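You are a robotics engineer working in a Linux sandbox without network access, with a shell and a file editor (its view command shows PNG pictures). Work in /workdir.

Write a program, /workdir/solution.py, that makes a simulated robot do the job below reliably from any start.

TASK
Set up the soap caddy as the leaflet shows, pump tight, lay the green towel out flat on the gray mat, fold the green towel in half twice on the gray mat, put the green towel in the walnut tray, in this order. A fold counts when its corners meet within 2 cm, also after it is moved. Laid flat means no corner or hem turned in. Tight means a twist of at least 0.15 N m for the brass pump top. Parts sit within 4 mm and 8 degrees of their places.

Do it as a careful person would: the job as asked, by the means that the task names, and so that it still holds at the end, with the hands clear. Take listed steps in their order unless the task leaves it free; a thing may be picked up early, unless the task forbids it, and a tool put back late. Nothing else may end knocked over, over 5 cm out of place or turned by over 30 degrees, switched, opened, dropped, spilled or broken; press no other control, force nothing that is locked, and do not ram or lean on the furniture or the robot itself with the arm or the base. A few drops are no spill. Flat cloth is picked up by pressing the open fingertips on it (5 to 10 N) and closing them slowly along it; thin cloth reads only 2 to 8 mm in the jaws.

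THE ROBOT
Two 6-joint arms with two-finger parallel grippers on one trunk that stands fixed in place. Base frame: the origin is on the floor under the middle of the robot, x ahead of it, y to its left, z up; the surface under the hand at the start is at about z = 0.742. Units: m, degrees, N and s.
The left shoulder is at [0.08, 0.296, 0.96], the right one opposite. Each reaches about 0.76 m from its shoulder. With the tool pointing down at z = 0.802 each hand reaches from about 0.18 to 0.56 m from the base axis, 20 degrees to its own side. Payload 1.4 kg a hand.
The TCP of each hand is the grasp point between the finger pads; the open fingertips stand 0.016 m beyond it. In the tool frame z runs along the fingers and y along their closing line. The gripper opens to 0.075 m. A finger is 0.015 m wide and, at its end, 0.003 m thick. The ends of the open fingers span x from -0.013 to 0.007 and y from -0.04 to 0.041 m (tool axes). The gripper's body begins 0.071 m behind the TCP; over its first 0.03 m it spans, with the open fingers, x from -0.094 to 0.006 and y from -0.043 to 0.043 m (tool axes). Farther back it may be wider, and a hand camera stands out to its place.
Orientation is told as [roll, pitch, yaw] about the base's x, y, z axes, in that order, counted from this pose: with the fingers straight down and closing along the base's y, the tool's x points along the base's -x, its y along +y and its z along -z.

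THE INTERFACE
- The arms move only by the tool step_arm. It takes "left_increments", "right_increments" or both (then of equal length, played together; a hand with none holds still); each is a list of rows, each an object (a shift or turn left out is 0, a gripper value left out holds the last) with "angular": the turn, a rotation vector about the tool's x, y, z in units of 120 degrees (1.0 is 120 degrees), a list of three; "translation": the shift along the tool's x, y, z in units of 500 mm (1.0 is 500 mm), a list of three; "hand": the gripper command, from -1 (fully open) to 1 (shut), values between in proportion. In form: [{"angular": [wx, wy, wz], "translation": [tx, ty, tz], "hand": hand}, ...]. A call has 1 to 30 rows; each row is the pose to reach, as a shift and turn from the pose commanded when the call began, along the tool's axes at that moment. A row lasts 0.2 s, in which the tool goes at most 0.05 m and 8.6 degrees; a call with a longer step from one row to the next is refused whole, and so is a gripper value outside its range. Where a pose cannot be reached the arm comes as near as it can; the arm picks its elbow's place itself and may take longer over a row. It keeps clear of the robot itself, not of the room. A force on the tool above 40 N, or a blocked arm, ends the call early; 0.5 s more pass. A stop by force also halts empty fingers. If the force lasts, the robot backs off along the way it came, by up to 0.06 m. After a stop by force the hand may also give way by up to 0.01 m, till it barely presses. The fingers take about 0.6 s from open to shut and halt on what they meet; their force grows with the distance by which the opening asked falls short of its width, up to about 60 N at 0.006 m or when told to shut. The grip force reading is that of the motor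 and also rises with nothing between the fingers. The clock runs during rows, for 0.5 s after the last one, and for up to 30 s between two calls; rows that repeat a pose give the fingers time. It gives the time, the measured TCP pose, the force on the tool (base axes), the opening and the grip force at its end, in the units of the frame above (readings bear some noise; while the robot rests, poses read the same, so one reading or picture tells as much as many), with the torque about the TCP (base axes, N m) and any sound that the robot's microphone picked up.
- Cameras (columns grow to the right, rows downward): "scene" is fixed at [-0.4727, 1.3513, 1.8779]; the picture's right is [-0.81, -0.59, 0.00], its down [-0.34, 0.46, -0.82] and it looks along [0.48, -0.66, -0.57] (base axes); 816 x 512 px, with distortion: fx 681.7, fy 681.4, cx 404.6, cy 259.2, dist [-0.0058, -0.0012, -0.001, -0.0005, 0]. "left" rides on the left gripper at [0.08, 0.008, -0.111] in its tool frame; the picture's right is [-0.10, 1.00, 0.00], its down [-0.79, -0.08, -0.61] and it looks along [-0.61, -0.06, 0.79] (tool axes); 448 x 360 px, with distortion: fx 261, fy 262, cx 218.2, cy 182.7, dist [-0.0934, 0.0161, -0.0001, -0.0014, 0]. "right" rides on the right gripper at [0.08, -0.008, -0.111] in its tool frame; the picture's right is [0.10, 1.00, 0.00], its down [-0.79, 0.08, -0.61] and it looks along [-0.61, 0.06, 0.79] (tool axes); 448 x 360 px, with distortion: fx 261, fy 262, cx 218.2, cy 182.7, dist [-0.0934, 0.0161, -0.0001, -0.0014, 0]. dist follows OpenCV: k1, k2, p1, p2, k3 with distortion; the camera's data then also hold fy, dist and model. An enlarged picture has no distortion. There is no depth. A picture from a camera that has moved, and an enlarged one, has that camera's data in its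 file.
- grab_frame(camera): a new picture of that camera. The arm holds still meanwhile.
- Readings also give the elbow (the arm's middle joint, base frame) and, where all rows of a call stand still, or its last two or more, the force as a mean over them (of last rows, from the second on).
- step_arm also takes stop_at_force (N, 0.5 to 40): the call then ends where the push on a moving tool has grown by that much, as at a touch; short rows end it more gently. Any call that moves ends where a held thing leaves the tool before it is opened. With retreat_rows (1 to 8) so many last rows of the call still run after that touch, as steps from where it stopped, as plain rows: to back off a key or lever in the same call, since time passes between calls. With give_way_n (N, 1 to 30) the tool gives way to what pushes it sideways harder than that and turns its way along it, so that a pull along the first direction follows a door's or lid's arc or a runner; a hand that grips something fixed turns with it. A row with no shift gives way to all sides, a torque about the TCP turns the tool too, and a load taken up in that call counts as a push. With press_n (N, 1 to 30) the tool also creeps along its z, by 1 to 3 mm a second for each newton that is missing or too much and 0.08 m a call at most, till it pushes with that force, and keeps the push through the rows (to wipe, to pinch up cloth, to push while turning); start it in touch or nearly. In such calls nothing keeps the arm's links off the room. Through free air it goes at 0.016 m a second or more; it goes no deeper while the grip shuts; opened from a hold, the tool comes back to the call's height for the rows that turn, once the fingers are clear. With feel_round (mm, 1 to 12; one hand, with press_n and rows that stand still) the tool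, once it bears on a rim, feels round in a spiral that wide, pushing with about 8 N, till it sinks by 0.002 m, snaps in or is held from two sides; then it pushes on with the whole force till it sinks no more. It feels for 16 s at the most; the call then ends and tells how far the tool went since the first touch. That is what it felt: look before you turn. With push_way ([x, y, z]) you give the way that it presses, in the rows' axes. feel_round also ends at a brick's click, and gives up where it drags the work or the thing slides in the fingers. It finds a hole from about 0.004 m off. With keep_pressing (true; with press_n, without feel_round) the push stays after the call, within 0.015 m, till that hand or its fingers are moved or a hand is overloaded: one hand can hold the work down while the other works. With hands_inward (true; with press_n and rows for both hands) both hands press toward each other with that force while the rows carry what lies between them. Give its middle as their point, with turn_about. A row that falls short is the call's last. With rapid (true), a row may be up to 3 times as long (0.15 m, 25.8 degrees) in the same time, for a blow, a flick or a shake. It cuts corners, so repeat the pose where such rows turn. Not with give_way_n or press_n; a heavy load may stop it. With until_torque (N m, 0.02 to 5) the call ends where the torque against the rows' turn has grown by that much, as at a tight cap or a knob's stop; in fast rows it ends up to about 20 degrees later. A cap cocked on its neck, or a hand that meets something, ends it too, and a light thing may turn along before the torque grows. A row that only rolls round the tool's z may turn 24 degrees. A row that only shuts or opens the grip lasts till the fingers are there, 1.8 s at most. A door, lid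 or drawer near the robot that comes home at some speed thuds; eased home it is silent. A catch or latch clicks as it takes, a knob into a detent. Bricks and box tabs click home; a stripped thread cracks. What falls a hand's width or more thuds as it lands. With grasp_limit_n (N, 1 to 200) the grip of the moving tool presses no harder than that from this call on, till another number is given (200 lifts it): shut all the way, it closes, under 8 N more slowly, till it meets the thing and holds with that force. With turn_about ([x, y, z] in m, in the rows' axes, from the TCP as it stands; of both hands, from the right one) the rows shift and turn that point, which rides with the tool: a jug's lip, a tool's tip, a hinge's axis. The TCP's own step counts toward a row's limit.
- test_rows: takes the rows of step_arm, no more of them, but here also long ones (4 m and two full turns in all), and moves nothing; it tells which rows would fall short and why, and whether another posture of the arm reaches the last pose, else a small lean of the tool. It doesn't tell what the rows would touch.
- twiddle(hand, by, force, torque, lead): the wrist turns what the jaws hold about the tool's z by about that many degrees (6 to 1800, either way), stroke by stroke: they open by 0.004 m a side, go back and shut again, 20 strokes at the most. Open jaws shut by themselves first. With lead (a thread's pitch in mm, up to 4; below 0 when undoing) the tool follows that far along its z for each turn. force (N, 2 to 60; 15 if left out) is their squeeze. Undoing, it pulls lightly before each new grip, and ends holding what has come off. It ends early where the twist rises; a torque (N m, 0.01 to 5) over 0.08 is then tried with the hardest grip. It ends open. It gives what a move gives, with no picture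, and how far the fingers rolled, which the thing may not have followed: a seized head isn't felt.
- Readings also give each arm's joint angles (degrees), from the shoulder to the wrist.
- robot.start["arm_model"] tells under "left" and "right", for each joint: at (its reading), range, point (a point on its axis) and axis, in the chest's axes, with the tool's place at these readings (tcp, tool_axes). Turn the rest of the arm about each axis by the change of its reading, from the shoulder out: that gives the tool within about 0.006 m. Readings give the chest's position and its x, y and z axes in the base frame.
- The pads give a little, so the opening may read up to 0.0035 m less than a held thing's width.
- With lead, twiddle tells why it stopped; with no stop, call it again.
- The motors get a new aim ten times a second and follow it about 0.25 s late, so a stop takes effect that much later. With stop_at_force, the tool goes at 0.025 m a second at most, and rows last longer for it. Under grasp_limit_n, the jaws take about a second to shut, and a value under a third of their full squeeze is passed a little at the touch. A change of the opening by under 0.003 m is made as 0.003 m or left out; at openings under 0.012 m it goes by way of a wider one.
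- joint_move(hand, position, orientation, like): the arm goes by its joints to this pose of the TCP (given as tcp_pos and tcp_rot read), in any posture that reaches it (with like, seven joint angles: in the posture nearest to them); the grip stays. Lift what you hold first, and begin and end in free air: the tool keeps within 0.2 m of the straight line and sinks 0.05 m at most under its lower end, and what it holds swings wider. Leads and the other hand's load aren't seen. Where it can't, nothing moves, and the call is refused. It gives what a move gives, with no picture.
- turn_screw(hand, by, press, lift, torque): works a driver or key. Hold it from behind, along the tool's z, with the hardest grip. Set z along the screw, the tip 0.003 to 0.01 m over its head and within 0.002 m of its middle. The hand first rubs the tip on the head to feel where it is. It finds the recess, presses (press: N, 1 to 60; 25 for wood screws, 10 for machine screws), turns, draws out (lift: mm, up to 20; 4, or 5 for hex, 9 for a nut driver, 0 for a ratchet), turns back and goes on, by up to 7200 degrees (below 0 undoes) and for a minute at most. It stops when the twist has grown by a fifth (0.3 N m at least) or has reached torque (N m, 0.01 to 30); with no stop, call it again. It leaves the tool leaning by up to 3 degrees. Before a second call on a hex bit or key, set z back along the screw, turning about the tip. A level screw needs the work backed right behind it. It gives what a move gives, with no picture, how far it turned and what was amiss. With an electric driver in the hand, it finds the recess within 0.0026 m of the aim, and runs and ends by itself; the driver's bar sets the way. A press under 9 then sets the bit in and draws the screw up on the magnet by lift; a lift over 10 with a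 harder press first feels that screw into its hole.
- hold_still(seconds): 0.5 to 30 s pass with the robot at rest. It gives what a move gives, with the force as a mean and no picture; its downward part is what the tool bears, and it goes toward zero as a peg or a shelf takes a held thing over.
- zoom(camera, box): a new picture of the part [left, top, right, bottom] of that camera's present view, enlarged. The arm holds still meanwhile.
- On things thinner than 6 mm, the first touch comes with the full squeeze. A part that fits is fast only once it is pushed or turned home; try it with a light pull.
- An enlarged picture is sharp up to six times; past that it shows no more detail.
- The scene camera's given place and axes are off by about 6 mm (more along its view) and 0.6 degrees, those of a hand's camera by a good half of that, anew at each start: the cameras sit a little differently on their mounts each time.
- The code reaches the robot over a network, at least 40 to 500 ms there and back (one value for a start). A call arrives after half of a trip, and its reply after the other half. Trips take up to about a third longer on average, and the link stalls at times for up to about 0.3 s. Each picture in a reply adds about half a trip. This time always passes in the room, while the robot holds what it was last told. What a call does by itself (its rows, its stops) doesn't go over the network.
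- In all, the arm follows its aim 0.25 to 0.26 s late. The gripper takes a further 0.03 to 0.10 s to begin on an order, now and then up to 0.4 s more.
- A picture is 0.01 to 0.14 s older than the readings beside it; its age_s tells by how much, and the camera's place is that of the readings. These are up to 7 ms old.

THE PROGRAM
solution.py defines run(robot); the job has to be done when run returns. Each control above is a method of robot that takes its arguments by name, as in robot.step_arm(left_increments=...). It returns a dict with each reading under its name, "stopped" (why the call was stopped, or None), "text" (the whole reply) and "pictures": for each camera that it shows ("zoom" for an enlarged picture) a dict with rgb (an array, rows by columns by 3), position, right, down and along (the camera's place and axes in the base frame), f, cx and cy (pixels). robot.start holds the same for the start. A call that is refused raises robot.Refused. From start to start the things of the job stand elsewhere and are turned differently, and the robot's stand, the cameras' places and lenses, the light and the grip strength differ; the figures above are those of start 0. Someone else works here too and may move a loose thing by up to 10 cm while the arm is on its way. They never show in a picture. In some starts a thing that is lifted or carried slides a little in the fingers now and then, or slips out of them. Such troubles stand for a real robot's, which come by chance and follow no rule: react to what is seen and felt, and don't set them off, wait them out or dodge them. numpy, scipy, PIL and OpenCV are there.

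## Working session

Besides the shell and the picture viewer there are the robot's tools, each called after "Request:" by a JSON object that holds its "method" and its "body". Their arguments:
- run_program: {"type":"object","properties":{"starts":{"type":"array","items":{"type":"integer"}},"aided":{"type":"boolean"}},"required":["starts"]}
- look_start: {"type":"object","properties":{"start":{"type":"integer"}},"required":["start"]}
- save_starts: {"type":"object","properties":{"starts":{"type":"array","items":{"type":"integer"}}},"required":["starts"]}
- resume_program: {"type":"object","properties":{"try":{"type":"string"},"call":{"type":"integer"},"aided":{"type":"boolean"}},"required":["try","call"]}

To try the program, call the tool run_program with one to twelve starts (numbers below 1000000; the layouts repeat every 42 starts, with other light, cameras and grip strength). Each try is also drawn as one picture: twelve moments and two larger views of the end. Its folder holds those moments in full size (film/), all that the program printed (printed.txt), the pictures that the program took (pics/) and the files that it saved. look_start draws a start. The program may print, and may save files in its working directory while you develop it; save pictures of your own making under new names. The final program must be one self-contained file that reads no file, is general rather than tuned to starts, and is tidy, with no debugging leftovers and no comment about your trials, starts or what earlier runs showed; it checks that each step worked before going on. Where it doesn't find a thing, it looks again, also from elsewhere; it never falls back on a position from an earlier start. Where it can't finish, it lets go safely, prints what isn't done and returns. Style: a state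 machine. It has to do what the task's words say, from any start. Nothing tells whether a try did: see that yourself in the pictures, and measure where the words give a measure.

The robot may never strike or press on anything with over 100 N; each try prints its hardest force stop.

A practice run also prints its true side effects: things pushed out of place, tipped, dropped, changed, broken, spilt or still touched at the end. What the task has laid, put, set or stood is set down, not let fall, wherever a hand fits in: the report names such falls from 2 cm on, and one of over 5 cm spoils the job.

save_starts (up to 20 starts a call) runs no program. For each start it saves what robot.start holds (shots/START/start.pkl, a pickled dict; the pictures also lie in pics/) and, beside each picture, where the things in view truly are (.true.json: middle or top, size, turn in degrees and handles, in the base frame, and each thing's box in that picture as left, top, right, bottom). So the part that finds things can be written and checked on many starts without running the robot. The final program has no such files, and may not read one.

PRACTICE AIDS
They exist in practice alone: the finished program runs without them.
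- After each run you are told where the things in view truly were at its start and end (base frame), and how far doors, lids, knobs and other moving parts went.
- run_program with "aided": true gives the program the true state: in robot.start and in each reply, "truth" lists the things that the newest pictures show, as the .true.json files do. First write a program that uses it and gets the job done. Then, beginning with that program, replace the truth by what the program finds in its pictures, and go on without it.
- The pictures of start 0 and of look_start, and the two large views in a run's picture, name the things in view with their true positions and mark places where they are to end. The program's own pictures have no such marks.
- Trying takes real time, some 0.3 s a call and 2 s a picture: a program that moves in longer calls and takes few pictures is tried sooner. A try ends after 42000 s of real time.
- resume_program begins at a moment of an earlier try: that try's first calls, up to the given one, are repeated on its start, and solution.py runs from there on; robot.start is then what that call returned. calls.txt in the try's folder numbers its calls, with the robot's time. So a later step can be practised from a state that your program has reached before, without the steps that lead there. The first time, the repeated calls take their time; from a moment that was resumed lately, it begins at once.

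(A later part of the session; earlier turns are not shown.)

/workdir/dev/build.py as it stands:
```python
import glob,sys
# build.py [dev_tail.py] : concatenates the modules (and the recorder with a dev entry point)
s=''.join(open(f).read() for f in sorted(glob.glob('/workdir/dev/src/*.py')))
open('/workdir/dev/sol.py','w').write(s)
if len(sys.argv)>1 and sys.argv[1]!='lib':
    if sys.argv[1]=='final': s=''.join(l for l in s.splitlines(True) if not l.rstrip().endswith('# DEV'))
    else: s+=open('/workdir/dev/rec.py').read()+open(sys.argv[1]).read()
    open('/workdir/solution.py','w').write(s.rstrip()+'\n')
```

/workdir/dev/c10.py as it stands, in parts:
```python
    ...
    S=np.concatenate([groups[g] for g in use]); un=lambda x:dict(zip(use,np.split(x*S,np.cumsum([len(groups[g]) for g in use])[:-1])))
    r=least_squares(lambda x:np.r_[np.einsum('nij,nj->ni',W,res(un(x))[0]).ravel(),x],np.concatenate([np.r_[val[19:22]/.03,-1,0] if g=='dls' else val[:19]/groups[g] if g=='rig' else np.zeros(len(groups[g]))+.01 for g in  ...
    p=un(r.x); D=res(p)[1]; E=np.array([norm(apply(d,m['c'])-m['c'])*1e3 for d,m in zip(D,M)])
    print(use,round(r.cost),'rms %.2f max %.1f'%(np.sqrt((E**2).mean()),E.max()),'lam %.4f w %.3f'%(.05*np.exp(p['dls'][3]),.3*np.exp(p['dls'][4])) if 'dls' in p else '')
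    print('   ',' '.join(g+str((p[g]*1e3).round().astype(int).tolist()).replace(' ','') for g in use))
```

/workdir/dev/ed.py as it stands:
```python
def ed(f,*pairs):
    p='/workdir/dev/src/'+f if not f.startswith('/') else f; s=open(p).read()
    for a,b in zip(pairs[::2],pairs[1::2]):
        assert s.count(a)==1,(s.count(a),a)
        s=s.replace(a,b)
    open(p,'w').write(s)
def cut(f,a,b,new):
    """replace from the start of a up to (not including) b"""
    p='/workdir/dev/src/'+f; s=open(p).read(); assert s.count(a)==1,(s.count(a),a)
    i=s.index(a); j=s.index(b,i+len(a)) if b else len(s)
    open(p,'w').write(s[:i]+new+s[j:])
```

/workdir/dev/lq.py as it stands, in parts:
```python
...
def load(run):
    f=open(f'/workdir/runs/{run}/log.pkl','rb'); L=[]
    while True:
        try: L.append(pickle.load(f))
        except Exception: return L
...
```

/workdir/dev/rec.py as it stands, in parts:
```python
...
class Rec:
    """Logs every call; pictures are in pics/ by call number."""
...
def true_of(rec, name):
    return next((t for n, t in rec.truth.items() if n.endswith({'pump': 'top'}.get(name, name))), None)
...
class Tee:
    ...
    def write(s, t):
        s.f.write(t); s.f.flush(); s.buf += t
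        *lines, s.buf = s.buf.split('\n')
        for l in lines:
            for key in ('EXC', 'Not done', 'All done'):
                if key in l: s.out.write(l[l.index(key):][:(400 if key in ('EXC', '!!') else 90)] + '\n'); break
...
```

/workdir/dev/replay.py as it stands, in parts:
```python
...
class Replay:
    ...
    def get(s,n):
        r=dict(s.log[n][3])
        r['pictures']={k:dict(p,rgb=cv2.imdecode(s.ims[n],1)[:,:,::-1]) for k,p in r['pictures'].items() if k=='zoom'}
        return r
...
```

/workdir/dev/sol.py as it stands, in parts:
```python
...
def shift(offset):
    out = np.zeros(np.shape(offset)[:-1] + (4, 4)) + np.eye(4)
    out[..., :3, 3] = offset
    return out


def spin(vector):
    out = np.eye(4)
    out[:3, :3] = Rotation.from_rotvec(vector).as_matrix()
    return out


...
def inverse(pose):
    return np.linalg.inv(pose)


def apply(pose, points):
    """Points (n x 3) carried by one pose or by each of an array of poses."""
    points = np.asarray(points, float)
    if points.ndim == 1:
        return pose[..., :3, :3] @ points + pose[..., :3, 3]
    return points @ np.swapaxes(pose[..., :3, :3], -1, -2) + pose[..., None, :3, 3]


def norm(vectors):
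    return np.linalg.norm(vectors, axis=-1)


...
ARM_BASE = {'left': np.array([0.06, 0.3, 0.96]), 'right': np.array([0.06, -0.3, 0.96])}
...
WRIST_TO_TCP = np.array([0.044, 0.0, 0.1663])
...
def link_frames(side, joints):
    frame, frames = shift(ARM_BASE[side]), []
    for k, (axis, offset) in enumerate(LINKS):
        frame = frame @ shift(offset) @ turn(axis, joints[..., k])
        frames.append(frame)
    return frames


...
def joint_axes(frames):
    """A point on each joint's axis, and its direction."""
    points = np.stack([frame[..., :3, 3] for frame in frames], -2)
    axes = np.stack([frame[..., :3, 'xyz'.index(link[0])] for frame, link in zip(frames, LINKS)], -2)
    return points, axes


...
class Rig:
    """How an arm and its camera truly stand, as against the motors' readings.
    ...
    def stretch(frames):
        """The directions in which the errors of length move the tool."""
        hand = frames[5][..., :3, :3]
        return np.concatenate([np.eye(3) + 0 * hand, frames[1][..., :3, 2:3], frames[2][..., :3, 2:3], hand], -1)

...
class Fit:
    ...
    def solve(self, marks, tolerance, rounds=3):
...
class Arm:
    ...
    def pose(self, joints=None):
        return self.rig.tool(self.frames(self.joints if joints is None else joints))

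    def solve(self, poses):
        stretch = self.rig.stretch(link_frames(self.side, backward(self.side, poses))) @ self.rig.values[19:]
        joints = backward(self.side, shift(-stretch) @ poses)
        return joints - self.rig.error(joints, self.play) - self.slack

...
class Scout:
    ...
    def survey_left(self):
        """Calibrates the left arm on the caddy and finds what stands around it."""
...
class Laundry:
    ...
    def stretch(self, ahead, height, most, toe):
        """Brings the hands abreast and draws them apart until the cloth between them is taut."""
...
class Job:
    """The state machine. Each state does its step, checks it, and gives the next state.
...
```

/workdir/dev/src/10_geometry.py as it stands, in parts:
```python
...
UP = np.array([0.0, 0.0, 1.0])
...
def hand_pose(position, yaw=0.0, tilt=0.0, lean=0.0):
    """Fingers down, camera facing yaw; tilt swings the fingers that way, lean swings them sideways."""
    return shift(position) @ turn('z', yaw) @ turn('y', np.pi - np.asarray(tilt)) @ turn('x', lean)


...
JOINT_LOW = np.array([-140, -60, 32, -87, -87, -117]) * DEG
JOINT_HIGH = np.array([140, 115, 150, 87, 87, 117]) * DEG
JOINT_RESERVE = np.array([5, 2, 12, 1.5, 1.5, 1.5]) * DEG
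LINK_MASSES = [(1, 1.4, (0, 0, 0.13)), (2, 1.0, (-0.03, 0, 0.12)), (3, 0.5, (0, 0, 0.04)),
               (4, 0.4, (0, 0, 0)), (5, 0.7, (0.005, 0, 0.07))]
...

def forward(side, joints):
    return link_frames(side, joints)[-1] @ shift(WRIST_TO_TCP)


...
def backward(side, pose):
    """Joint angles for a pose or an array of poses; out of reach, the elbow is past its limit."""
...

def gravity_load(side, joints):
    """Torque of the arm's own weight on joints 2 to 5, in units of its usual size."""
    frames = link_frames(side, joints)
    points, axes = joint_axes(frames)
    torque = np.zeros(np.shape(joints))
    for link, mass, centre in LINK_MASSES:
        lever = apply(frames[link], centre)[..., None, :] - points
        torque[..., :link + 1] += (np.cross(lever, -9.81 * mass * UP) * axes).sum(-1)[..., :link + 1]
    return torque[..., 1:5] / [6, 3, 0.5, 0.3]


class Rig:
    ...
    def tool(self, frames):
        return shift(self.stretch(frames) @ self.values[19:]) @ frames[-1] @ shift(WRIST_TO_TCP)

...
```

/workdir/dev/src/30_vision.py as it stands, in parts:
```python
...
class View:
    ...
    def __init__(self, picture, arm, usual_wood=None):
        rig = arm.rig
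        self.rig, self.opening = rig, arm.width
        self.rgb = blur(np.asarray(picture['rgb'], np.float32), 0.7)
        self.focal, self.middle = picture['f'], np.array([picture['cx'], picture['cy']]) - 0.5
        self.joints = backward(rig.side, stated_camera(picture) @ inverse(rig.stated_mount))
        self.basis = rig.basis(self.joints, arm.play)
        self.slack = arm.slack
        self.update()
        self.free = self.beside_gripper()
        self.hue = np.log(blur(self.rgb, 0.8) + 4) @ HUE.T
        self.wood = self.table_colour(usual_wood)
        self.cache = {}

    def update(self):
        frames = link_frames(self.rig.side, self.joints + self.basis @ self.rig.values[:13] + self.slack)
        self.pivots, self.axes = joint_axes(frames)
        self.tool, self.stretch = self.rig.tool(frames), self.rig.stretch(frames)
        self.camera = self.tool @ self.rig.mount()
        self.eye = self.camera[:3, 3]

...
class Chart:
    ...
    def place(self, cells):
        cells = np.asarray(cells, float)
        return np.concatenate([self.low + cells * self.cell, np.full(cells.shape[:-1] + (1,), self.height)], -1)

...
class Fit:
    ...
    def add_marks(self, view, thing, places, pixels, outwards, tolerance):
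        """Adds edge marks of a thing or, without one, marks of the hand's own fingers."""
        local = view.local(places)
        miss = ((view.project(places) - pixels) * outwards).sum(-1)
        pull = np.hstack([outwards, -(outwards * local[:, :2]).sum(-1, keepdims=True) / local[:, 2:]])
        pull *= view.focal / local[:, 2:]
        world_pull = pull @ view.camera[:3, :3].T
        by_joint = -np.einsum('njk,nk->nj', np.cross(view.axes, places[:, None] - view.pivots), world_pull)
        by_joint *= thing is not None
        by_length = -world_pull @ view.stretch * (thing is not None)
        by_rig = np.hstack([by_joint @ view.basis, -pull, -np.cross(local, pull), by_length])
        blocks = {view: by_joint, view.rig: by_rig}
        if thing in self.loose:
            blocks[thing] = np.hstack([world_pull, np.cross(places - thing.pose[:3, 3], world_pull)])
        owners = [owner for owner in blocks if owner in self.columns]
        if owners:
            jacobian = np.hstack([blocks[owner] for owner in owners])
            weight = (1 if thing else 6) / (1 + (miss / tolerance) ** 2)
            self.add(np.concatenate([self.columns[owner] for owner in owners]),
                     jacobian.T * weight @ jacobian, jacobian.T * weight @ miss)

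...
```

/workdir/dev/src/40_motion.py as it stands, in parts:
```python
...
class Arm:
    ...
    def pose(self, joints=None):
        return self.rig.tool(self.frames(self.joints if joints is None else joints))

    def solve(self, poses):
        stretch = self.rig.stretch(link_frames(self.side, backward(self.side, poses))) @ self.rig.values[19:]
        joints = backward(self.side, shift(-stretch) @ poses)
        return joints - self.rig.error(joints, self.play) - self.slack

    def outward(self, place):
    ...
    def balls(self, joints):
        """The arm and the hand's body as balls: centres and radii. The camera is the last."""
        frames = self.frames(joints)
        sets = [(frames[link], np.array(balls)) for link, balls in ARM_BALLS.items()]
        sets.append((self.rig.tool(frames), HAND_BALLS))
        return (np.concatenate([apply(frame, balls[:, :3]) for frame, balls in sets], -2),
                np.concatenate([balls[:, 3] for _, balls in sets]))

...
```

```bash
cd /workdir/dev; export OMP_NUM_THREADS=1; cat > c11.py <<'E'
from replay import *
from scipy.optimize import least_squares
M,mount,val=pickle.load(open(sys.argv[1],'rb'))
for m in M:
    loc=apply(inverse(m['cam']),m['P']); o=m['O']
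    pull=np.hstack([o,-(o*loc[:,:2]).sum(-1,keepdims=True)/loc[:,2:]])*m['f']/loc[:,2:]
    J=np.hstack([pull,np.cross(loc,pull)]); C=np.linalg.inv(J.T@J/9)+np.diag([.0007]*3+[.002]*3)**2
    m['W']=np.linalg.cholesky(np.linalg.inv(C)).T; m['c']=loc.mean(0)
Q=np.array([m['q'] for m in M]); B=np.array([m['basis'] for m in M]); CAM=np.array([m['cam'] for m in M]); W=np.array([m['W'] for m in M])
groups={'rig':Rig.SPREAD[:19],'base':np.full(3,.02),'links':Rig.SPREAD[22:24],'tool':Rig.SPREAD[24:],'dls':np.full(3,.03),'lam':np.ones(1),'lim':np.ones(1),'rot':np.full(3,.03),'trot':np.full(3,.03),'tsh':np.full(3,.01),'brot':np.full(3,.03),'at':np.ones(1),'wr':np.ones(1),'h1':np.full(12,.02),'gain':np.full(6,.02),'wrot':np.full(3,.02),'crot':np.full(3,.02),'at1':np.ones(0)}
def jac(q,back=0):
    fr=link_frames('left',q); P,A=joint_axes(fr); t=(fr[-1]@shift(WRIST_TO_TCP*(1-back)))[:,:3,3]
    return np.concatenate([np.cross(A,t[:,None]-P),A],-1).swapaxes(1,2),t,fr[-1][:,:3,:3]
def model(p):
    v=p['rig']; q=Q+B@v[:13]
    if 'dls' in p:
        lam=.01*np.exp(p.get('lam',0)); dq=0; at=p.get('at',0)+('at1' in p)
        for it in range(4):
            J,t,R=jac(Q+at*(q+dq-Q),p.get('wr',0))
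            e=np.r_[p['dls'],p.get('rot',np.zeros(3))]+0*q
            e=e+np.hstack([R@p.get('tsh',np.zeros(3)),R@p.get('trot',np.zeros(3))])
            if 'brot' in p: e=e+np.hstack([np.cross(p['brot'],t-ARM_BASE['left']),p['brot']+0*t])
            dq=(J.swapaxes(1,2)@np.linalg.solve(J@J.swapaxes(1,2)+lam**2*np.eye(6),e[...,None]))[...,0]
            c=.15*np.exp(.5*p.get('lim',0)); dq=dq*np.minimum(1,c/np.abs(dq).max(1,keepdims=True))
        q=q+dq
    if 'h1' in p: q=q+np.sin(Q)*p['h1'][:6]+np.cos(Q)*p['h1'][6:]
    if 'gain' in p: q=q+(Q-Q.mean(0))*p['gain']
    fr=link_frames('left',q)
    T=shift(Rig.stretch(fr)@np.r_[p.get('base',np.zeros(3)),p.get('links',np.zeros(2)),p.get('tool',np.zeros(3))])@fr[-1]@shift(WRIST_TO_TCP)
    if 'wrot' in p: T=shift(ARM_BASE['left'])@spin(p['wrot'])@shift(-ARM_BASE['left'])@T
    if 'crot' in p: T=shift(T[:,:3,3])@spin(p['crot'])@shift(-T[:,:3,3])@T
    return T@mount@shift(v[13:16])@spin(v[16:19])
def res(p):
    D=inverse(CAM)@model(p); return np.hstack([D[:,:3,3],Rotation.from_matrix(D[:,:3,:3]).as_rotvec()]),D
for use in sys.argv[2:]:
    use=['rig']+use.split(',')
    S=np.concatenate([groups[g] for g in use]); un=lambda x:dict(zip(use,np.split(x*S,np.cumsum([len(groups[g]) for g in use])[:-1])))
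    r=least_squares(lambda x:np.r_[np.einsum('nij,nj->ni',W,res(un(x))[0]).ravel(),x],np.concatenate([val[19:22]/.03 if g=='dls' else val[:19]/groups[g] if g=='rig' else np.zeros(len(groups[g]))+.01 for g in use]))
    p=un(r.x); D=res(p)[1]; E=np.array([norm(apply(d,m['c'])-m['c'])*1e3 for d,m in zip(D,M)])
    print(use[1:],round(r.cost),'rms %.2f max %.1f'%(np.sqrt((E**2).mean()),E.max()),' '.join(g+str((p[g]*1e3).round().astype(int).tolist()).replace(' ','') for g in use))
E
for f in c6_2.pkl c6_21.pkl; do python c11.py $f base,links,tool base,crot dls dls,rot dls,rot,at1 dls,rot,at dls,rot,lam,lim dls,brot dls,trot dls,rot,tsh dls,rot,tool dls,wrot dls,crot dls,rot,brot dls,rot,gain dls,rot,h1; echo; done
```

```text
['base', 'links', 'tool'] 615 rms 3.86 max 8.7 rig[-1,-5,-24,157,22,-24,11,-14,11,2,0,0,0,-1,-1,1,-3,4,3] base[27,4,-2] links[-11,-3] tool[0,-1,3]
['base', 'crot'] 844 rms 5.08 max 15.2 rig[-5,-30,-33,183,23,-22,18,-13,11,6,0,0,0,-2,-5,7,-6,2,3] base[23,5,-14] crot[8,-6,8]
['dls'] 295 rms 2.35 max 8.7 rig[-2,-9,8,120,24,-25,7,-5,7,0,0,0,0,-1,-1,3,-2,4,3] dls[28,4,-3]
['dls', 'rot'] 164 rms 1.91 max 5.5 rig[-3,4,-3,128,27,-21,3,-2,7,5,0,0,0,-1,-2,4,-3,2,2] dls[29,5,-1] rot[10,-10,8]
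['dls', 'rot', 'at1'] 226 rms 2.22 max 4.5 rig[-3,4,-4,129,25,-21,2,-2,6,4,0,0,0,0,-3,5,-2,2,1] dls[27,4,-2] rot[9,-10,6] at1[]
['dls', 'rot', 'at'] 163 rms 1.90 max 5.8 rig[-3,4,-3,128,27,-21,3,-2,7,5,0,0,0,-1,-2,3,-4,2,2] dls[29,5,-1] rot[10,-10,8] at[-173]
['dls', 'rot', 'lam', 'lim'] 163 rms 1.89 max 5.5 rig[-3,1,-2,126,27,-21,3,-1,7,5,0,0,0,-1,-2,4,-3,3,2] dls[29,5,-1] rot[10,-9,8] lam[32] lim[89]
['dls', 'brot'] 98 rms 1.25 max 2.4 rig[-11,7,1,122,27,-21,4,-2,6,5,0,0,0,-1,-1,3,-3,3,2] dls[29,2,-5] brot[14,-15,17]
['dls', 'trot'] 278 rms 2.32 max 8.6 rig[-2,-10,7,120,24,-19,7,-5,6,0,0,0,0,-1,-2,4,-7,0,0] dls[28,5,-2] trot[-7,6,-7]
['dls', 'rot', 'tsh'] 161 rms 1.91 max 5.7 rig[-3,1,-3,129,26,-20,4,-1,7,5,0,0,0,0,-2,4,-3,2,2] dls[29,5,-1] rot[10,-10,9] tsh[0,-1,0]
['dls', 'rot', 'tool'] 164 rms 1.91 max 5.6 rig[-3,4,-3,128,27,-21,3,-2,7,5,0,0,0,0,-1,1,-3,3,2] dls[29,5,-1] rot[10,-10,8] tool[0,-1,3]
['dls', 'wrot'] 193 rms 1.89 max 5.7 rig[0,8,-5,121,28,-25,7,1,6,6,0,0,0,-1,-2,4,-3,4,3] dls[28,4,-3] wrot[13,-14,-2]
['dls', 'crot'] 221 rms 2.10 max 7.2 rig[-3,2,-4,130,27,-21,4,-4,7,1,0,0,0,0,-2,3,-4,2,2] dls[28,5,-3] crot[10,-6,5]
['dls', 'rot', 'brot'] 95 rms 1.23 max 2.4 rig[-11,8,1,123,28,-22,4,-2,6,5,0,0,0,-1,-1,3,-3,3,2] dls[29,2,-4] rot[4,-1,-1] brot[11,-14,18]
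['dls', 'rot', 'gain'] 161 rms 1.87 max 5.3 rig[-3,13,-4,126,26,-20,-4,0,7,4,0,0,0,-1,-2,3,-3,2,2] dls[28,5,-1] rot[10,-10,8] gain[-1,7,-2,-1,0,-1]
['dls', 'rot', 'h1'] 154 rms 1.79 max 5.2 rig[0,17,0,122,24,-20,-1,1,6,3,0,0,0,-1,-2,3,-3,2,2] dls[28,5,-2] rot[9,-9,9] h1[-2,-1,-9,5,-1,0,-3,-10,3,7,3,2]

['base', 'links', 'tool'] 99 rms 1.50 max 6.4 rig[-5,-8,-2,4,-13,-64,5,1,4,3,0,0,0,-2,-3,0,-2,5,4] base[2,2,-1] links[0,-1] tool[4,-3,4]
['base', 'crot'] 93 rms 1.37 max 4.9 rig[-4,-4,-6,10,-12,-65,4,1,5,5,0,0,0,-5,-9,2,-1,4,5] base[2,2,0] crot[0,-6,-1]
['dls'] 104 rms 1.50 max 6.4 rig[-5,-13,-2,5,-12,-65,6,2,4,3,0,0,0,-5,-9,1,-2,4,5] dls[2,2,-1]
['dls', 'rot'] 93 rms 1.37 max 4.9 rig[-4,-5,-6,10,-13,-65,4,1,5,5,0,0,0,-5,-9,2,-1,4,5] dls[2,2,0] rot[0,-6,-1]
['dls', 'rot', 'at1'] 93 rms 1.37 max 4.9 rig[-4,-4,-6,10,-12,-65,4,1,5,5,0,0,0,-5,-9,2,-1,4,5] dls[2,2,0] rot[0,-6,-1] at1[]
['dls', 'rot', 'at'] 93 rms 1.37 max 4.9 rig[-4,-5,-6,10,-13,-65,4,1,5,5,0,0,0,-5,-9,2,-1,4,5] dls[2,2,0] rot[0,-6,-1] at[-183]
['dls', 'rot', 'lam', 'lim'] 93 rms 1.37 max 4.9 rig[-4,-5,-6,10,-13,-65,4,1,5,5,0,0,0,-5,-9,2,-1,4,5] dls[2,2,0] rot[0,-6,-1] lam[97] lim[0]
['dls', 'brot'] 88 rms 1.39 max 5.7 rig[-1,2,-8,5,-13,-65,5,4,5,7,0,0,0,-5,-9,2,-1,3,4] dls[1,2,-1] brot[-1,-12,-4]
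['dls', 'trot'] 103 rms 1.50 max 6.4 rig[-5,-13,-2,5,-12,-61,6,2,4,3,0,0,0,-4,-8,1,4,-3,-1] dls[2,2,-1] trot[-9,-6,-4]
['dls', 'rot', 'tsh'] 87 rms 1.36 max 4.9 rig[-4,-4,-7,10,-13,-64,4,1,5,5,0,0,0,-1,0,2,-1,5,3] dls[2,1,0] rot[0,-6,-1] tsh[7,-3,6]
['dls', 'rot', 'tool'] 89 rms 1.37 max 4.8 rig[-4,-4,-7,10,-13,-64,4,1,5,5,0,0,0,-2,-3,1,-1,4,3] dls[1,2,0] rot[0,-6,-1] tool[4,-3,5]
['dls', 'wrot'] 87 rms 1.39 max 5.7 rig[-1,2,-8,5,-13,-65,5,4,5,7,0,0,0,-5,-9,2,-1,3,4] dls[1,2,-1] wrot[-1,-12,-4]
['dls', 'crot'] 93 rms 1.37 max 5.0 rig[-4,-4,-6,10,-13,-65,4,1,5,5,0,0,0,-5,-9,2,-1,4,5] dls[2,2,0] crot[0,-6,-1]
['dls', 'rot', 'brot'] 87 rms 1.41 max 6.0 rig[0,2,-7,5,-12,-65,5,4,5,7,0,0,0,-5,-9,2,-1,3,4] dls[1,2,-1] rot[2,0,-1] brot[-2,-12,-4]
['dls', 'rot', 'gain'] 90 rms 1.36 max 4.7 rig[-4,0,-6,8,-13,-65,3,1,5,3,0,0,0,-5,-9,1,-1,4,5] dls[1,2,1] rot[0,-6,-1] gain[-2,0,0,1,-2,-1]
['dls', 'rot', 'h1'] 88 rms 1.34 max 4.6 rig[-3,-1,-7,-1,-9,-65,3,2,5,2,0,0,0,-5,-9,1,-1,3,5] dls[1,2,1] rot[0,-6,-1] h1[-2,1,0,9,-5,-1,-1,0,0,5,-4,1]
```

```bash
cd /workdir/dev; export OMP_NUM_THREADS=1; cp -r src src_056; cat ed.py; cat c4.py
python - <<'E'
from ed import *
cut('10_geometry.py','def gravity_load','ZZZ','') if 0 else None
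s=open('src/10_geometry.py').read()
i=s.index('def gravity_load')
s=s[:i]+'''def jacobian(frames):
    """How the tool shifts and turns with each joint."""
    points, axes = joint_axes(frames)
    levers = apply(frames[-1], WRIST_TO_TCP)[..., None, :] - points
    return np.swapaxes(np.concatenate([np.cross(axes, levers), axes], -1), -1, -2)


def gravity_load(frames):
    """Torque of the arm's own weight on joints 2 to 5, in units of its usual size."""
    points, axes = joint_axes(frames)
    torque, sinking = np.zeros(points.shape[:-1]), 9.81 * np.cross(axes, UP)
    for link, mass, centre in LINK_MASSES:
        lever = apply(frames[link], centre)[..., None, :] - points
        torque[..., :link + 1] += mass * (lever * sinking).sum(-1)[..., :link + 1]
    return torque[..., 1:5] / [6, 3, 0.5, 0.3]


class Rig:
    """How an arm and its camera truly stand, as against the motors' readings.

    The arm's own values are 6 joint offsets, 4 sags under load, 3 backlashes, 6 errors in the pose of
    its base and 3 in the place of its tool. They are followed by 6 errors of the camera's mount.
    """
    SPREAD = np.repeat([0.01, 0.05, 0.006, 0.002, 0.015, 0.012, 0.004, 0.003, 0.006], [3, 3, 4, 3, 3, 3, 3, 3, 3])
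    OWN, MOST_TURN = 22, 0.15

    def __init__(self, side, stated_mount):
        self.side = side
        self.stated_mount = stated_mount
        self.values = np.zeros(len(self.SPREAD))

    def basis(self, joints, play):
        """How each of the arm's own values shows in the joint angles."""
        frames = link_frames(self.side, joints)
        out = np.zeros(np.shape(joints) + (self.OWN,))
        out[..., :6] = out[..., 13:19] = np.eye(6)
        out[..., range(1, 5), range(6, 10)] = gravity_load(frames)
        out[..., (0, 4, 5), range(10, 13)] = (play + 0 * joints)[..., (0, 4, 5)]
        lever = apply(frames[-1], WRIST_TO_TCP) - ARM_BASE[self.side]
        out[..., :3, 16:19], out[..., :3, 19:] = np.cross(lever[..., None, :], np.eye(3)), frames[-1][..., :3, :3]
        moves = jacobian(frames)
        back = np.swapaxes(moves, -1, -2)
        turns = np.linalg.inv(back @ moves + 1e-4 * np.eye(6)) @ back @ out[..., 13:]
        excess = np.abs(turns @ self.values[13:self.OWN]).max(-1) / self.MOST_TURN
        out[..., 13:] = turns / np.maximum(excess, 1)[..., None, None]
        return out

    def error(self, joints, play=0.0):
        """True joint angles less the read ones; play tells which way each joint last went."""
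        return self.basis(joints, play) @ self.values[:self.OWN]

    def firmness(self):
        """Inverse covariance of the values: each is small, and so is their effect on the TCP's usual place."""
        joints = backward(self.side, hand_pose(ARM_BASE[self.side] + [0.33, 0, -0.12]))
        effect = np.pad(jacobian(link_frames(self.side, joints))[:3] @ self.basis(joints, 0), ((0, 0), (0, 6)))
        return np.diag(self.SPREAD ** -2) + effect.T @ effect / 0.005 ** 2

    def mount(self):
        return self.stated_mount @ shift(self.values[-6:-3]) @ spin(self.values[-3:])


'''
s=s.replace("np.array([5, 2, 12, 1.5, 1.5, 1.5])","np.array([5, 2, 9, 1.5, 1.5, 1.5])")
open('src/10_geometry.py','w').write(s)
ed('30_vision.py','''        self.basis = rig.basis(self.joints, arm.play)
        self.slack = arm.slack
''','''        self.play, self.slack = arm.play, arm.slack
''','''        frames = link_frames(self.rig.side, self.joints + self.basis @ self.rig.values[:13] + self.slack)
''','''        self.basis = self.rig.basis(self.joints, self.play)
        frames = link_frames(self.rig.side, self.joints + self.basis @ self.rig.values[:Rig.OWN] + self.slack)
''','''        self.tool, self.stretch = self.rig.tool(frames), self.rig.stretch(frames)
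''','''        self.tool = tool_pose(frames)
''','''        by_length = -world_pull @ view.stretch * (thing is not None)
        by_rig = np.hstack([by_joint @ view.basis, -pull, -np.cross(local, pull), by_length])
        blocks = {view: by_joint, view.rig: by_rig}
''','''        blocks = {view: by_joint, view.rig: np.hstack([by_joint @ view.basis, -pull, -np.cross(local, pull)])}
''','''            jacobian = np.hstack([blocks''','''            slopes = np.hstack([blocks''','jacobian.T * weight @ jacobian, jacobian.T * weight @ miss','slopes.T * weight @ slopes, slopes.T * weight @ miss')
ed('10_geometry.py','''def forward(side, joints):
    return link_frames(side, joints)[-1] @ shift(WRIST_TO_TCP)
''','''def tool_pose(frames):
    return frames[-1] @ shift(WRIST_TO_TCP)


def forward(side, joints):
    return tool_pose(link_frames(side, joints))
''')
ed('40_motion.py','self.rig.tool(self.frames','tool_pose(self.frames','self.rig.tool(frames)','tool_pose(frames)',
'''        stretch = self.rig.stretch(link_frames(self.side, backward(self.side, poses))) @ self.rig.values[19:]
        joints = backward(self.side, shift(-stretch) @ poses)
        return joints - self.rig.error(joints, self.play) - self.slack
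''','''        joints = true = backward(self.side, poses) - self.slack
        for _ in range(3):
            joints = true - self.rig.error(np.maximum(joints, JOINT_LOW - JOINT_RESERVE), self.play)
        return joints
''')
E
python build.py lib; grep -n "rig.tool\|stretch(\|\.stretch\|values\[" src/* rec.py t_*.py dry.py
```

```text
def ed(f,*pairs):
    p='/workdir/dev/src/'+f if not f.startswith('/') else f; s=open(p).read()
    for a,b in zip(pairs[::2],pairs[1::2]):
        assert s.count(a)==1,(s.count(a),a)
        s=s.replace(a,b)
    open(p,'w').write(s)
def cut(f,a,b,new):
    """replace from the start of a up to (not including) b"""
    p='/workdir/dev/src/'+f; s=open(p).read(); assert s.count(a)==1,(s.count(a),a)
    i=s.index(a); j=s.index(b,i+len(a)) if b else len(s)
    open(p,'w').write(s[:i]+new+s[j:])
from replay import *
rp=Replay(sys.argv[1]); rec=Rec(rp); j=Job(rec); j.scout.survey_left(); b=j.body
T=[t for t in b.things.values() if t.pose is not None]
print((b.left.rig.values*1e3).round())
for n,v in rp.views.items():
    print(n,(v.joints/DEG).round(),(v.slack*1e3).round(),{t.name:round(float(evidence([v],t,t.pose,b.solids(t))[0]),2) for t in T if v.share_of(t,b.solids(t))>.4})
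sheet([draw(v,T) for v in rp.views.values()],6,scale=.6)
src/10_geometry.py:219:        excess = np.abs(turns @ self.values[13:self.OWN]).max(-1) / self.MOST_TURN
src/10_geometry.py:225:        return self.basis(joints, play) @ self.values[:self.OWN]
src/10_geometry.py:234:        return self.stated_mount @ shift(self.values[-6:-3]) @ spin(self.values[-3:])
src/30_vision.py:44:        frames = link_frames(self.rig.side, self.joints + self.basis @ self.rig.values[:Rig.OWN] + self.slack)
src/80_towel.py:63:    def stretch(self, ahead, height, most, toe):
src/80_towel.py:131:            self.stretch(-0.03, 0.1, 0.43, -35)
src/80_towel.py:153:        self.stretch(0, 0.25, 0.34, 20 * way)
```

```bash
cd /workdir/dev; export OMP_NUM_THREADS=1; ls ../runs | tail -8; cat > c12.py <<'E'
from replay import *
import time
rp=Replay(sys.argv[1]); rec=Rec(rp); j=Job(rec); t0=time.time(); j.scout.survey_left(); b=j.body; rig=b.left.rig
print(time.time()-t0,(rig.values*1e3).round())
for n in ('mat','caddy','bottle','candle','dish','soap','stand'):
    t=b.things[n]; g=true_of(rec,n); c=np.array(g.get('centre',g.get('top'))); print(n,((t.centre()-c)*1e3).round(1)[:2],end=' ')
print()
if len(sys.argv)>2:
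  M,mount,val=pickle.load(open(sys.argv[2],'rb')); E=[]
  for m in M:
    cam=forward('left',m['q']+rig.error(m['q']))@rig.mount(); c=m['P'].mean(0)
    E.append((apply(cam@inverse(m['cam']),c)-c)*1e3)
  E=np.array(E); print(E.mean(0),E.std(0),np.abs(E-E.mean(0)).max(0))
Q=np.random.default_rng(0).uniform([-1,-.3,.56,0,-1,-2],[1,1.2,2.5,1.5,1,2],(3000,6)); P=b.left.pose(Q); t0=time.time(); Q2=b.left.solve(P); print(time.time()-t0, np.percentile(np.abs(Q2-Q).max(1),[50,90,99,100]), np.percentile(norm((b.left.pose(Q2)-P)[:,:3,3]),[50,90,99,100]))
E
python c12.py 056_start2 c6_2.pkl;python c12.py 056_start21 c6_21.pkl
```

```text
054_start65
054_start66
054_start68
054_start69
054_start70
055_start2
056_start2
056_start21
17.22433853149414 [  3.   6.  -3. 129.  27. -25.   4.  -4.   5.   3.  -2.  -0.  -0.  26.  -2.  -6.  14. -11.   5.   1.  -0.  -1.  -0.  -1.   3.  -2.   1.   5.]
mat [-2.4 -2.9] caddy [-3.1 -2.3] bottle [-2.7 -1.4] candle [-3.8 -1.4] dish [-4.2 -1.6] soap [-3.2 -3.2] stand [-3.  -1.9] 
[-1.7 -0.8  1.3] [2.  2.  0.7] [4.5 4.3 1.5]
0.020407915115356445 [0. 0. 0. 0.] [0. 0. 0. 0.]
16.843515157699585 [ -1.   8.  -9.  10. -12. -63.   4.  -2.   2.   2.  -2.  -1.  -1.   1.   1.  -1.   2.  -8.  -1.   1.   0.  -1.  -5.  -9.   2.  -1.   4.   4.]
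mat [2.9 0.6] caddy [2.  1.2] bottle [3.6 2.2] candle [2.  0.6] dish [1.7 1.6] soap [1.6 0.4] stand [1.8 1.6] 
[1.1 1.5 0.6] [0.8 1.3 0.6] [2.6 2.5 2.8]
0.02053093910217285 [0.  0.  0.  5.2] [0. 0. 0. 0.]
```

```bash
cd /workdir/dev; diff src_052/70_cloth.py src/70_cloth.py; diff src_052/80_towel.py src/80_towel.py; cat t_towel.py; cat rec.py; cat mk.sh
```

```text
3a4
> NEAT = ((0.958, 0.015, 40), (0.95, 0.012, 40), (0.92, 0.012, 130))
14,17d14
< def hand_yaw(arm):
<     return bearing(arm.pose()[:3, 1]) - np.pi / 2
< 
< 
47c44,45
<         self.inside = self.chart.points[cv2.drawContours(np.zeros_like(green), [ring], 0, 1, -1) > 0]
---
>         self.mask = cv2.drawContours(np.zeros_like(green), [ring], 0, 1, -1)
>         self.inside = self.chart.points[self.mask > 0]
96a95,103
>     def creases(self):
>         """How many cells well within the outline show an edge or a ridge of cloth."""
>         counts = []
>         for view in self.views:
>             light = blur(np.log(sample(view.rgb[..., 1], view.project(self.chart.points)) + 4), 1.0)
>             within = cv2.erode(self.mask * view.shows(self.chart.points, self.solids), disc(8)) > 0
>             counts.append((np.hypot(*np.gradient(light))[within] > 0.045).sum())
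>         return max(counts)
> 
99c106,107
<         return self.share(folds) > 0.958 and self.misfit(folds) < (0.012 if folds else 0.015)
---
>         share, misfit, creases = NEAT[folds]
>         return self.share(folds) > share and self.misfit(folds) < misfit and self.creases() < creases
136c144
<     """Pinches cloth, and leads it along paths of the fingertips with one hand or both."""
---
>     """Pinches cloth, and leads it along paths of the fingertips with one hand or both.
138,139c146,150
<     def __init__(self, body):
<         self.body = body
---
>     The steadier they are, the less the hands tilt or swerve to ease their reach.
>     """
> 
>     def __init__(self, body, steadiness=1):
>         self.body, self.steadiness = body, steadiness
165c176,177
<         return poses, costs + 3 * tilt ** 2 + 6 * swerve ** 2 + 0.3 * wrap(yaw - arm.outward(spot)) ** 2
---
>         costs += self.steadiness * (3 * tilt ** 2 + 6 * swerve ** 2)
>         return poses, costs + 0.3 * wrap(yaw - arm.outward(spot)) ** 2
188c200
<     def pinch(self, poses):
---
>     def pinch(self, poses, squeeze=20):
195,196c207,208
<         if not body.send(**rows, press_n=5, grasp_limit_n=200):
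<             body.set_jaws(poses, 0.0, wait=3)
---
>         if not body.send(**rows, press_n=5, grasp_limit_n=squeeze):
>             body.set_jaws(poses, 0.0, squeeze, wait=3)
203,204c215,219
<     def course(self, arm, points, yaws, alone):
<         """Hand poses along a path of the fingertips: steady, upright and near the yaws, as reach and room allow."""
---
>     def course(self, arm, points, yaws, partner):
>         """Hand poses along a path of the fingertips: steady, upright and near the yaws, as reach and room allow.
> 
>         Where the other hand has a path too, each arm keeps to its side of the middle between the two.
>         """
207c222,226
<         costs = self.strain(arm, poses, 0.005, alone) + tilt ** 2 + swerve ** 2
---
>         costs = self.strain(arm, poses, 0.005, partner is None) + self.steadiness * (tilt ** 2 + swerve ** 2)
>         if partner is not None:
>             centres, radii = arm.balls(arm.solve(poses))
>             room = arm.way * (centres - (points + partner)[:, None, None] / 2)[..., 1] - radii
>             costs += np.clip(1 - room.min(-1) / 0.015, 0, 4) ** 2
226,227c245,246
<         courses = {}
<         for arm, points in corners.items():
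---
>         paths, courses = {arm: resample(points, range(len(points)), moments) for arm, points in corners.items()}, {}
>         for arm, path in paths.items():
229c248
<             courses[arm] = self.course(arm, resample(points, range(len(points)), moments), turns, len(ways) == 1)
---
>             courses[arm] = self.course(arm, path, turns, paths.get(self.body.other(arm)))
3a4,5
> NEAREST_HEM = 0.232
> FIRM = 200
17c19,23
<         return middle + np.clip(HANDY_REACH - middle[0], -0.015, 0.015) * AHEAD
---
>         return middle + np.clip((HANDY_REACH * AHEAD - middle) * [0.35, 0.1, 0], -0.015, 0.022)
> 
>     def lies_well(self, patch):
>         """Whether the towel is on the mat, and not too near the robot for upright hands."""
>         return patch.overhang(self.mat.pose, MAT_SIZE) < 0.014 and patch.outline[:, 0].min() > NEAREST_HEM
158a165,169
>     def far_corners(self, patch, expected):
>         """The far corners of the lower layer, by arm, as the cameras of the folding hands show them."""
>         return {arm: self.hands.patch([self.body.picture(arm)], place, 1, 0.07)
>                 .corner(arm.way * patch.along + patch.across, place)[0] for arm, place in expected.items()}
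> 
162c173,174
<         The upper layer goes a little aside, as the inside of the second fold will push it out again.
---
>         The hands stop short by the hem that they hold, which unrolls as they open and go on. The upper
>         layer goes a little aside, as the inside of the second fold will push it out again.
164c176
<         hands, ahead, poses = self.hands, patch.across, {}
---
>         hands, ahead, poses = Hands(self.body, 25), patch.across, {}
169c181
<         hands.pinch(poses)
---
>         hands.pinch(poses, FIRM)
170a183,187
> 
>         def lead(origins, path):
>             hands.lead({arm: [on_mat(origins[arm] + forth * ahead, up) for forth, up in path] for arm in self.both},
>                        pace=0.013)
> 
172,181c189,193
<         path = [(-draw, 0.03), (0.033 - draw, 0.055), (0.113 - draw, 0.09)]
<         hands.lead({arm: [on_mat(fingertips(arm) + forth * ahead, up) for forth, up in path] for arm in self.both},
<                    pace=0.015)
<         goals = {}
<         for arm in self.both:
<             outward = arm.way * patch.along
<             expected = patch.square_corner(arm.way, 1) - (draw + 0.015) * ahead
<             seen = hands.patch([self.body.picture(arm)], expected, 1, 0.07).corner(outward + ahead, expected)[0]
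<             print(' far', (seen - expected) * 1e3)  # DEV
<             goals[arm] = on_mat(seen - 0.035 * ahead - 0.02 * outward - 0.005 * self.folder().way * patch.along)
---
>         lead({arm: fingertips(arm) for arm in self.both}, [(-draw, 0.03), (0.033 - draw, 0.055), (0.113 - draw, 0.09)])
>         corners = self.far_corners(patch, {arm: patch.square_corner(arm.way, 1) - (draw + 0.01) * ahead
>                                            for arm in self.both})
>         goals = {arm: corners[arm] - 0.035 * ahead - (0.017 * arm.way + 0.009 * self.folder().way) * patch.along
>                  for arm in self.both}
183,185c195,196
<         for path in ([(-0.035, 0.065), (-0.015, 0.045), (0, 0.03)], [(0, 0.02)]):
<             hands.lead({arm: [goals[arm] + forth * ahead + up * UP for forth, up in path] for arm in self.both},
<                        pace=0.012)
---
>         lead(goals, [(-0.035, 0.065), (-0.015, 0.045), (0, 0.03)])
>         lead(goals, [(0, 0.02)])
187c198,205
<         hands.let_go(self.both, 0.03)
---
>         self.body.set_jaws(self.both, 0.03, wait=3)
>         self.body.follow({arm: raised(shift(0.025 * ahead) @ arm.pose(), np.array([0.002, 0.03, 0.06]))
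>                           for arm in self.both}, pace=0.012)
>         for arm, corner in corners.items():
>             outline = hands.patch([self.body.picture(arm)], corner, 2, 0.05).outline
>             print(' beyond', round(((outline - corner) @ ahead).max() * 1e3), end='')  # DEV
>             if ((outline - corner) @ ahead).max() > 0.022:
>                 raise Setback('the corners do not meet')
193c211
<         self.hands.pinch({arm: shift(self.hands.drift(arm, mark, outward, layers) @ outward * outward) @ pose})
---
>         self.hands.pinch({arm: shift(self.hands.drift(arm, mark, outward, layers) @ outward * outward) @ pose}, FIRM)
209c227
<         for path in ([(0.175, 0.135), (0.09, 0.09), (0.036, 0.045)], [(0.034, 0.032)]):
---
>         for path in ([(0.175, 0.135), (0.09, 0.09), (0.04, 0.045)], [(0.038, 0.032)]):
232c250
<         move = shift(self.tray.pose[:3, 3] + 0.006 * UP) @ turn('z', swing) @ shift(-on_mat(patch.middle))
---
>         move = shift(self.tray.pose[:3, 3] + 0.006 * (UP - AHEAD)) @ turn('z', swing) @ shift(-on_mat(patch.middle))
def main(rec):
    j=Job(rec); j.scout.survey_left(); j.run('find the tray')

# ======================================================= development only
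import pickle, time, traceback, sys, os
np.set_printoptions(precision=1, suppress=True, linewidth=200)
class Rec:
    """Logs every call; pictures are in pics/ by call number."""
    def __init__(s, robot, first=0):
        s.robot, s.start, s.n, s.truth, s.clock = robot, robot.start, first, {}, 0
        s.f = open('log.pkl', 'wb') if type(robot).__name__ != 'Replay' else None
        s.keep('start', {}, robot.start)
    def keep(s, name, kw, r):
        for t in r.get('truth') or []: s.truth[t['name']] = t
        s.clock = r.get('clock', s.clock)
        if s.f:
            q = dict(r); q['pictures'] = {k: {a: b for a, b in p.items() if a != 'rgb'} for k, p in (r.get('pictures') or {}).items()}
            pickle.dump((s.n, name, kw, q), s.f); s.f.flush()
            if name == 'zoom':
                with open('ims.pkl', 'ab') as f:
                    pickle.dump((s.n, cv2.imencode('.jpg', np.asarray(r['pictures']['zoom']['rgb'], np.uint8)[:, :, ::-1], [cv2.IMWRITE_JPEG_QUALITY, 96, cv2.IMWRITE_JPEG_SAMPLING_FACTOR, cv2.IMWRITE_JPEG_SAMPLING_FACTOR_444])[1]), f)
    def __getattr__(s, name):
        if name.startswith('__'): raise AttributeError(name)
        if name == 'Refused': return s.robot.Refused
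        def call(**kw):
            s.n += 1
            r = getattr(s.robot, name)(**kw)
            s.keep(name, kw, r)
            if name != 'zoom':
                x = [l for l in r['text'].split('\n') if not l.startswith(('left_', 'right_', 'chest', 'clock')) and ' joints allow' not in l]
                if x: print(f'   [{s.n}]', ' | '.join(x)[:230])
            return r
        return call
def true_of(rec, name):
    return next((t for n, t in rec.truth.items() if n.endswith({'pump': 'top'}.get(name, name))), None)
def show_things(body, names=None):
    for t in body.things.values():
        g = true_of(body.robot, t.name)
        if names and t.name not in names: continue
        if t.pose is None: print(t.name, None, end='; ')
        elif g: print(t.name, (t.centre() - g.get('centre', g.get('top'))) * 1e3, round(wrap(bearing(t.pose[:3, 0]) / DEG - g['yaw'], 90), 1), end='; ')
    print()
_picture = Body.picture
def _logged_picture(s, arm, *a, **k):
    v = _picture(s, arm, *a, **k); v.n = s.robot.n
    if not s.robot.f: s.robot.robot.views[v.n] = v
    return v
Body.picture = _logged_picture
def plain(o):
    if type(o).__name__ in ('Solid',): return ('Solid', o.pose, o.half * 2, o.is_round)
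    return o
def checkpoint(body, label, **extra):
    d = dict(things={n: t.pose for n, t in body.things.items()}, wood=body.wood, unseen={k: plain(v) for k, v in body.unseen.items()}, extra=extra, n=body.robot.n,
             arms={a.side: dict(play=a.play, wind=a.wind, slack=a.slack, opening=a.opening, joints=a.joints, width=a.width, grasp=a.grasp, held=a.held and a.held.name, values=a.rig.values, mount=a.rig.stated_mount) for a in (body.left, body.right)})
    if body.robot.f: pickle.dump(d, open(f'cp_{body.robot.n}.pkl', 'wb'))
    print(f'== {label} call {body.robot.n} t={body.robot.clock:.0f} cpu={time.process_time():.0f}')
def restore(body, d):
    for n, p in d['things'].items(): body.things[n].pose = p
    body.wood = d['wood']; body.unseen = {k: Solid(*v[1:]) for k, v in d['unseen'].items()}
    for a in (body.left, body.right):
        e = d['arms'][a.side]
        for k in ('play', 'wind', 'slack', 'opening', 'joints', 'width', 'grasp'): setattr(a, k, e[k])
        a.held = e['held'] and body.things[e['held']]; a.rig.values = e['values']; a.rig.stated_mount = e['mount']
    return d['extra']
class Tee:
    def __init__(s): s.f, s.out, s.buf = open('out.txt', 'w'), sys.stdout, ''
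    def write(s, t):
        s.f.write(t); s.f.flush(); s.buf += t
        *lines, s.buf = s.buf.split('\n')
        for l in lines:
            for key in ('EXC', 'Not done', 'All done'):
                if key in l: s.out.write(l[l.index(key):][:(400 if key in ('EXC', '!!') else 90)] + '\n'); break
    def flush(s): pass
def run(robot):
    rec = Rec(robot); sys.stdout = tee = Tee()
    try: main(rec)
    except Exception as e:
        tb = traceback.extract_tb(e.__traceback__)
        print('EXC', repr(e)[:300], [(f.name, f.lineno) for f in tb[2:]])
    print(); sys.stdout = tee.out
def resumed(rec, path, n=None):
    d = pickle.load(open('/workdir/runs/' + path, 'rb')); rec.n = n or d['n']
    now = rec.start
    rec.start = pickle.load(open('/workdir/shots/0/start.pkl', 'rb'))
    b = Body(rec); b.extra = restore(b, d)
    if n:
        for a in (b.left, b.right): a.note(now)
    return b
_fitrun = Fit.run
def _logged_fit(s, *a):
    _fitrun(s, *a)
    if len(s.views) <= 2 and s.things and os.getcwd().startswith('/workdir/runs'):
        with open('fits.pkl', 'ab') as f:
            for v in s.views:
                P = [v.outline(t, t.pose)[0] for t in s.things]
                pickle.dump((getattr(v, 'n', 0), [v.project(p[v.shows(p, others(s.scenery, t))]) for p, t in zip(P, s.things)], v.tool, v.camera, v.opening, {t.name: t.pose for t in s.scenery}), f)
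Fit.run = _logged_fit
cd /workdir/dev; cat x.py $1 > /tmp/t.py; python build.py /tmp/t.py; python -m py_compile ../solution.py
```

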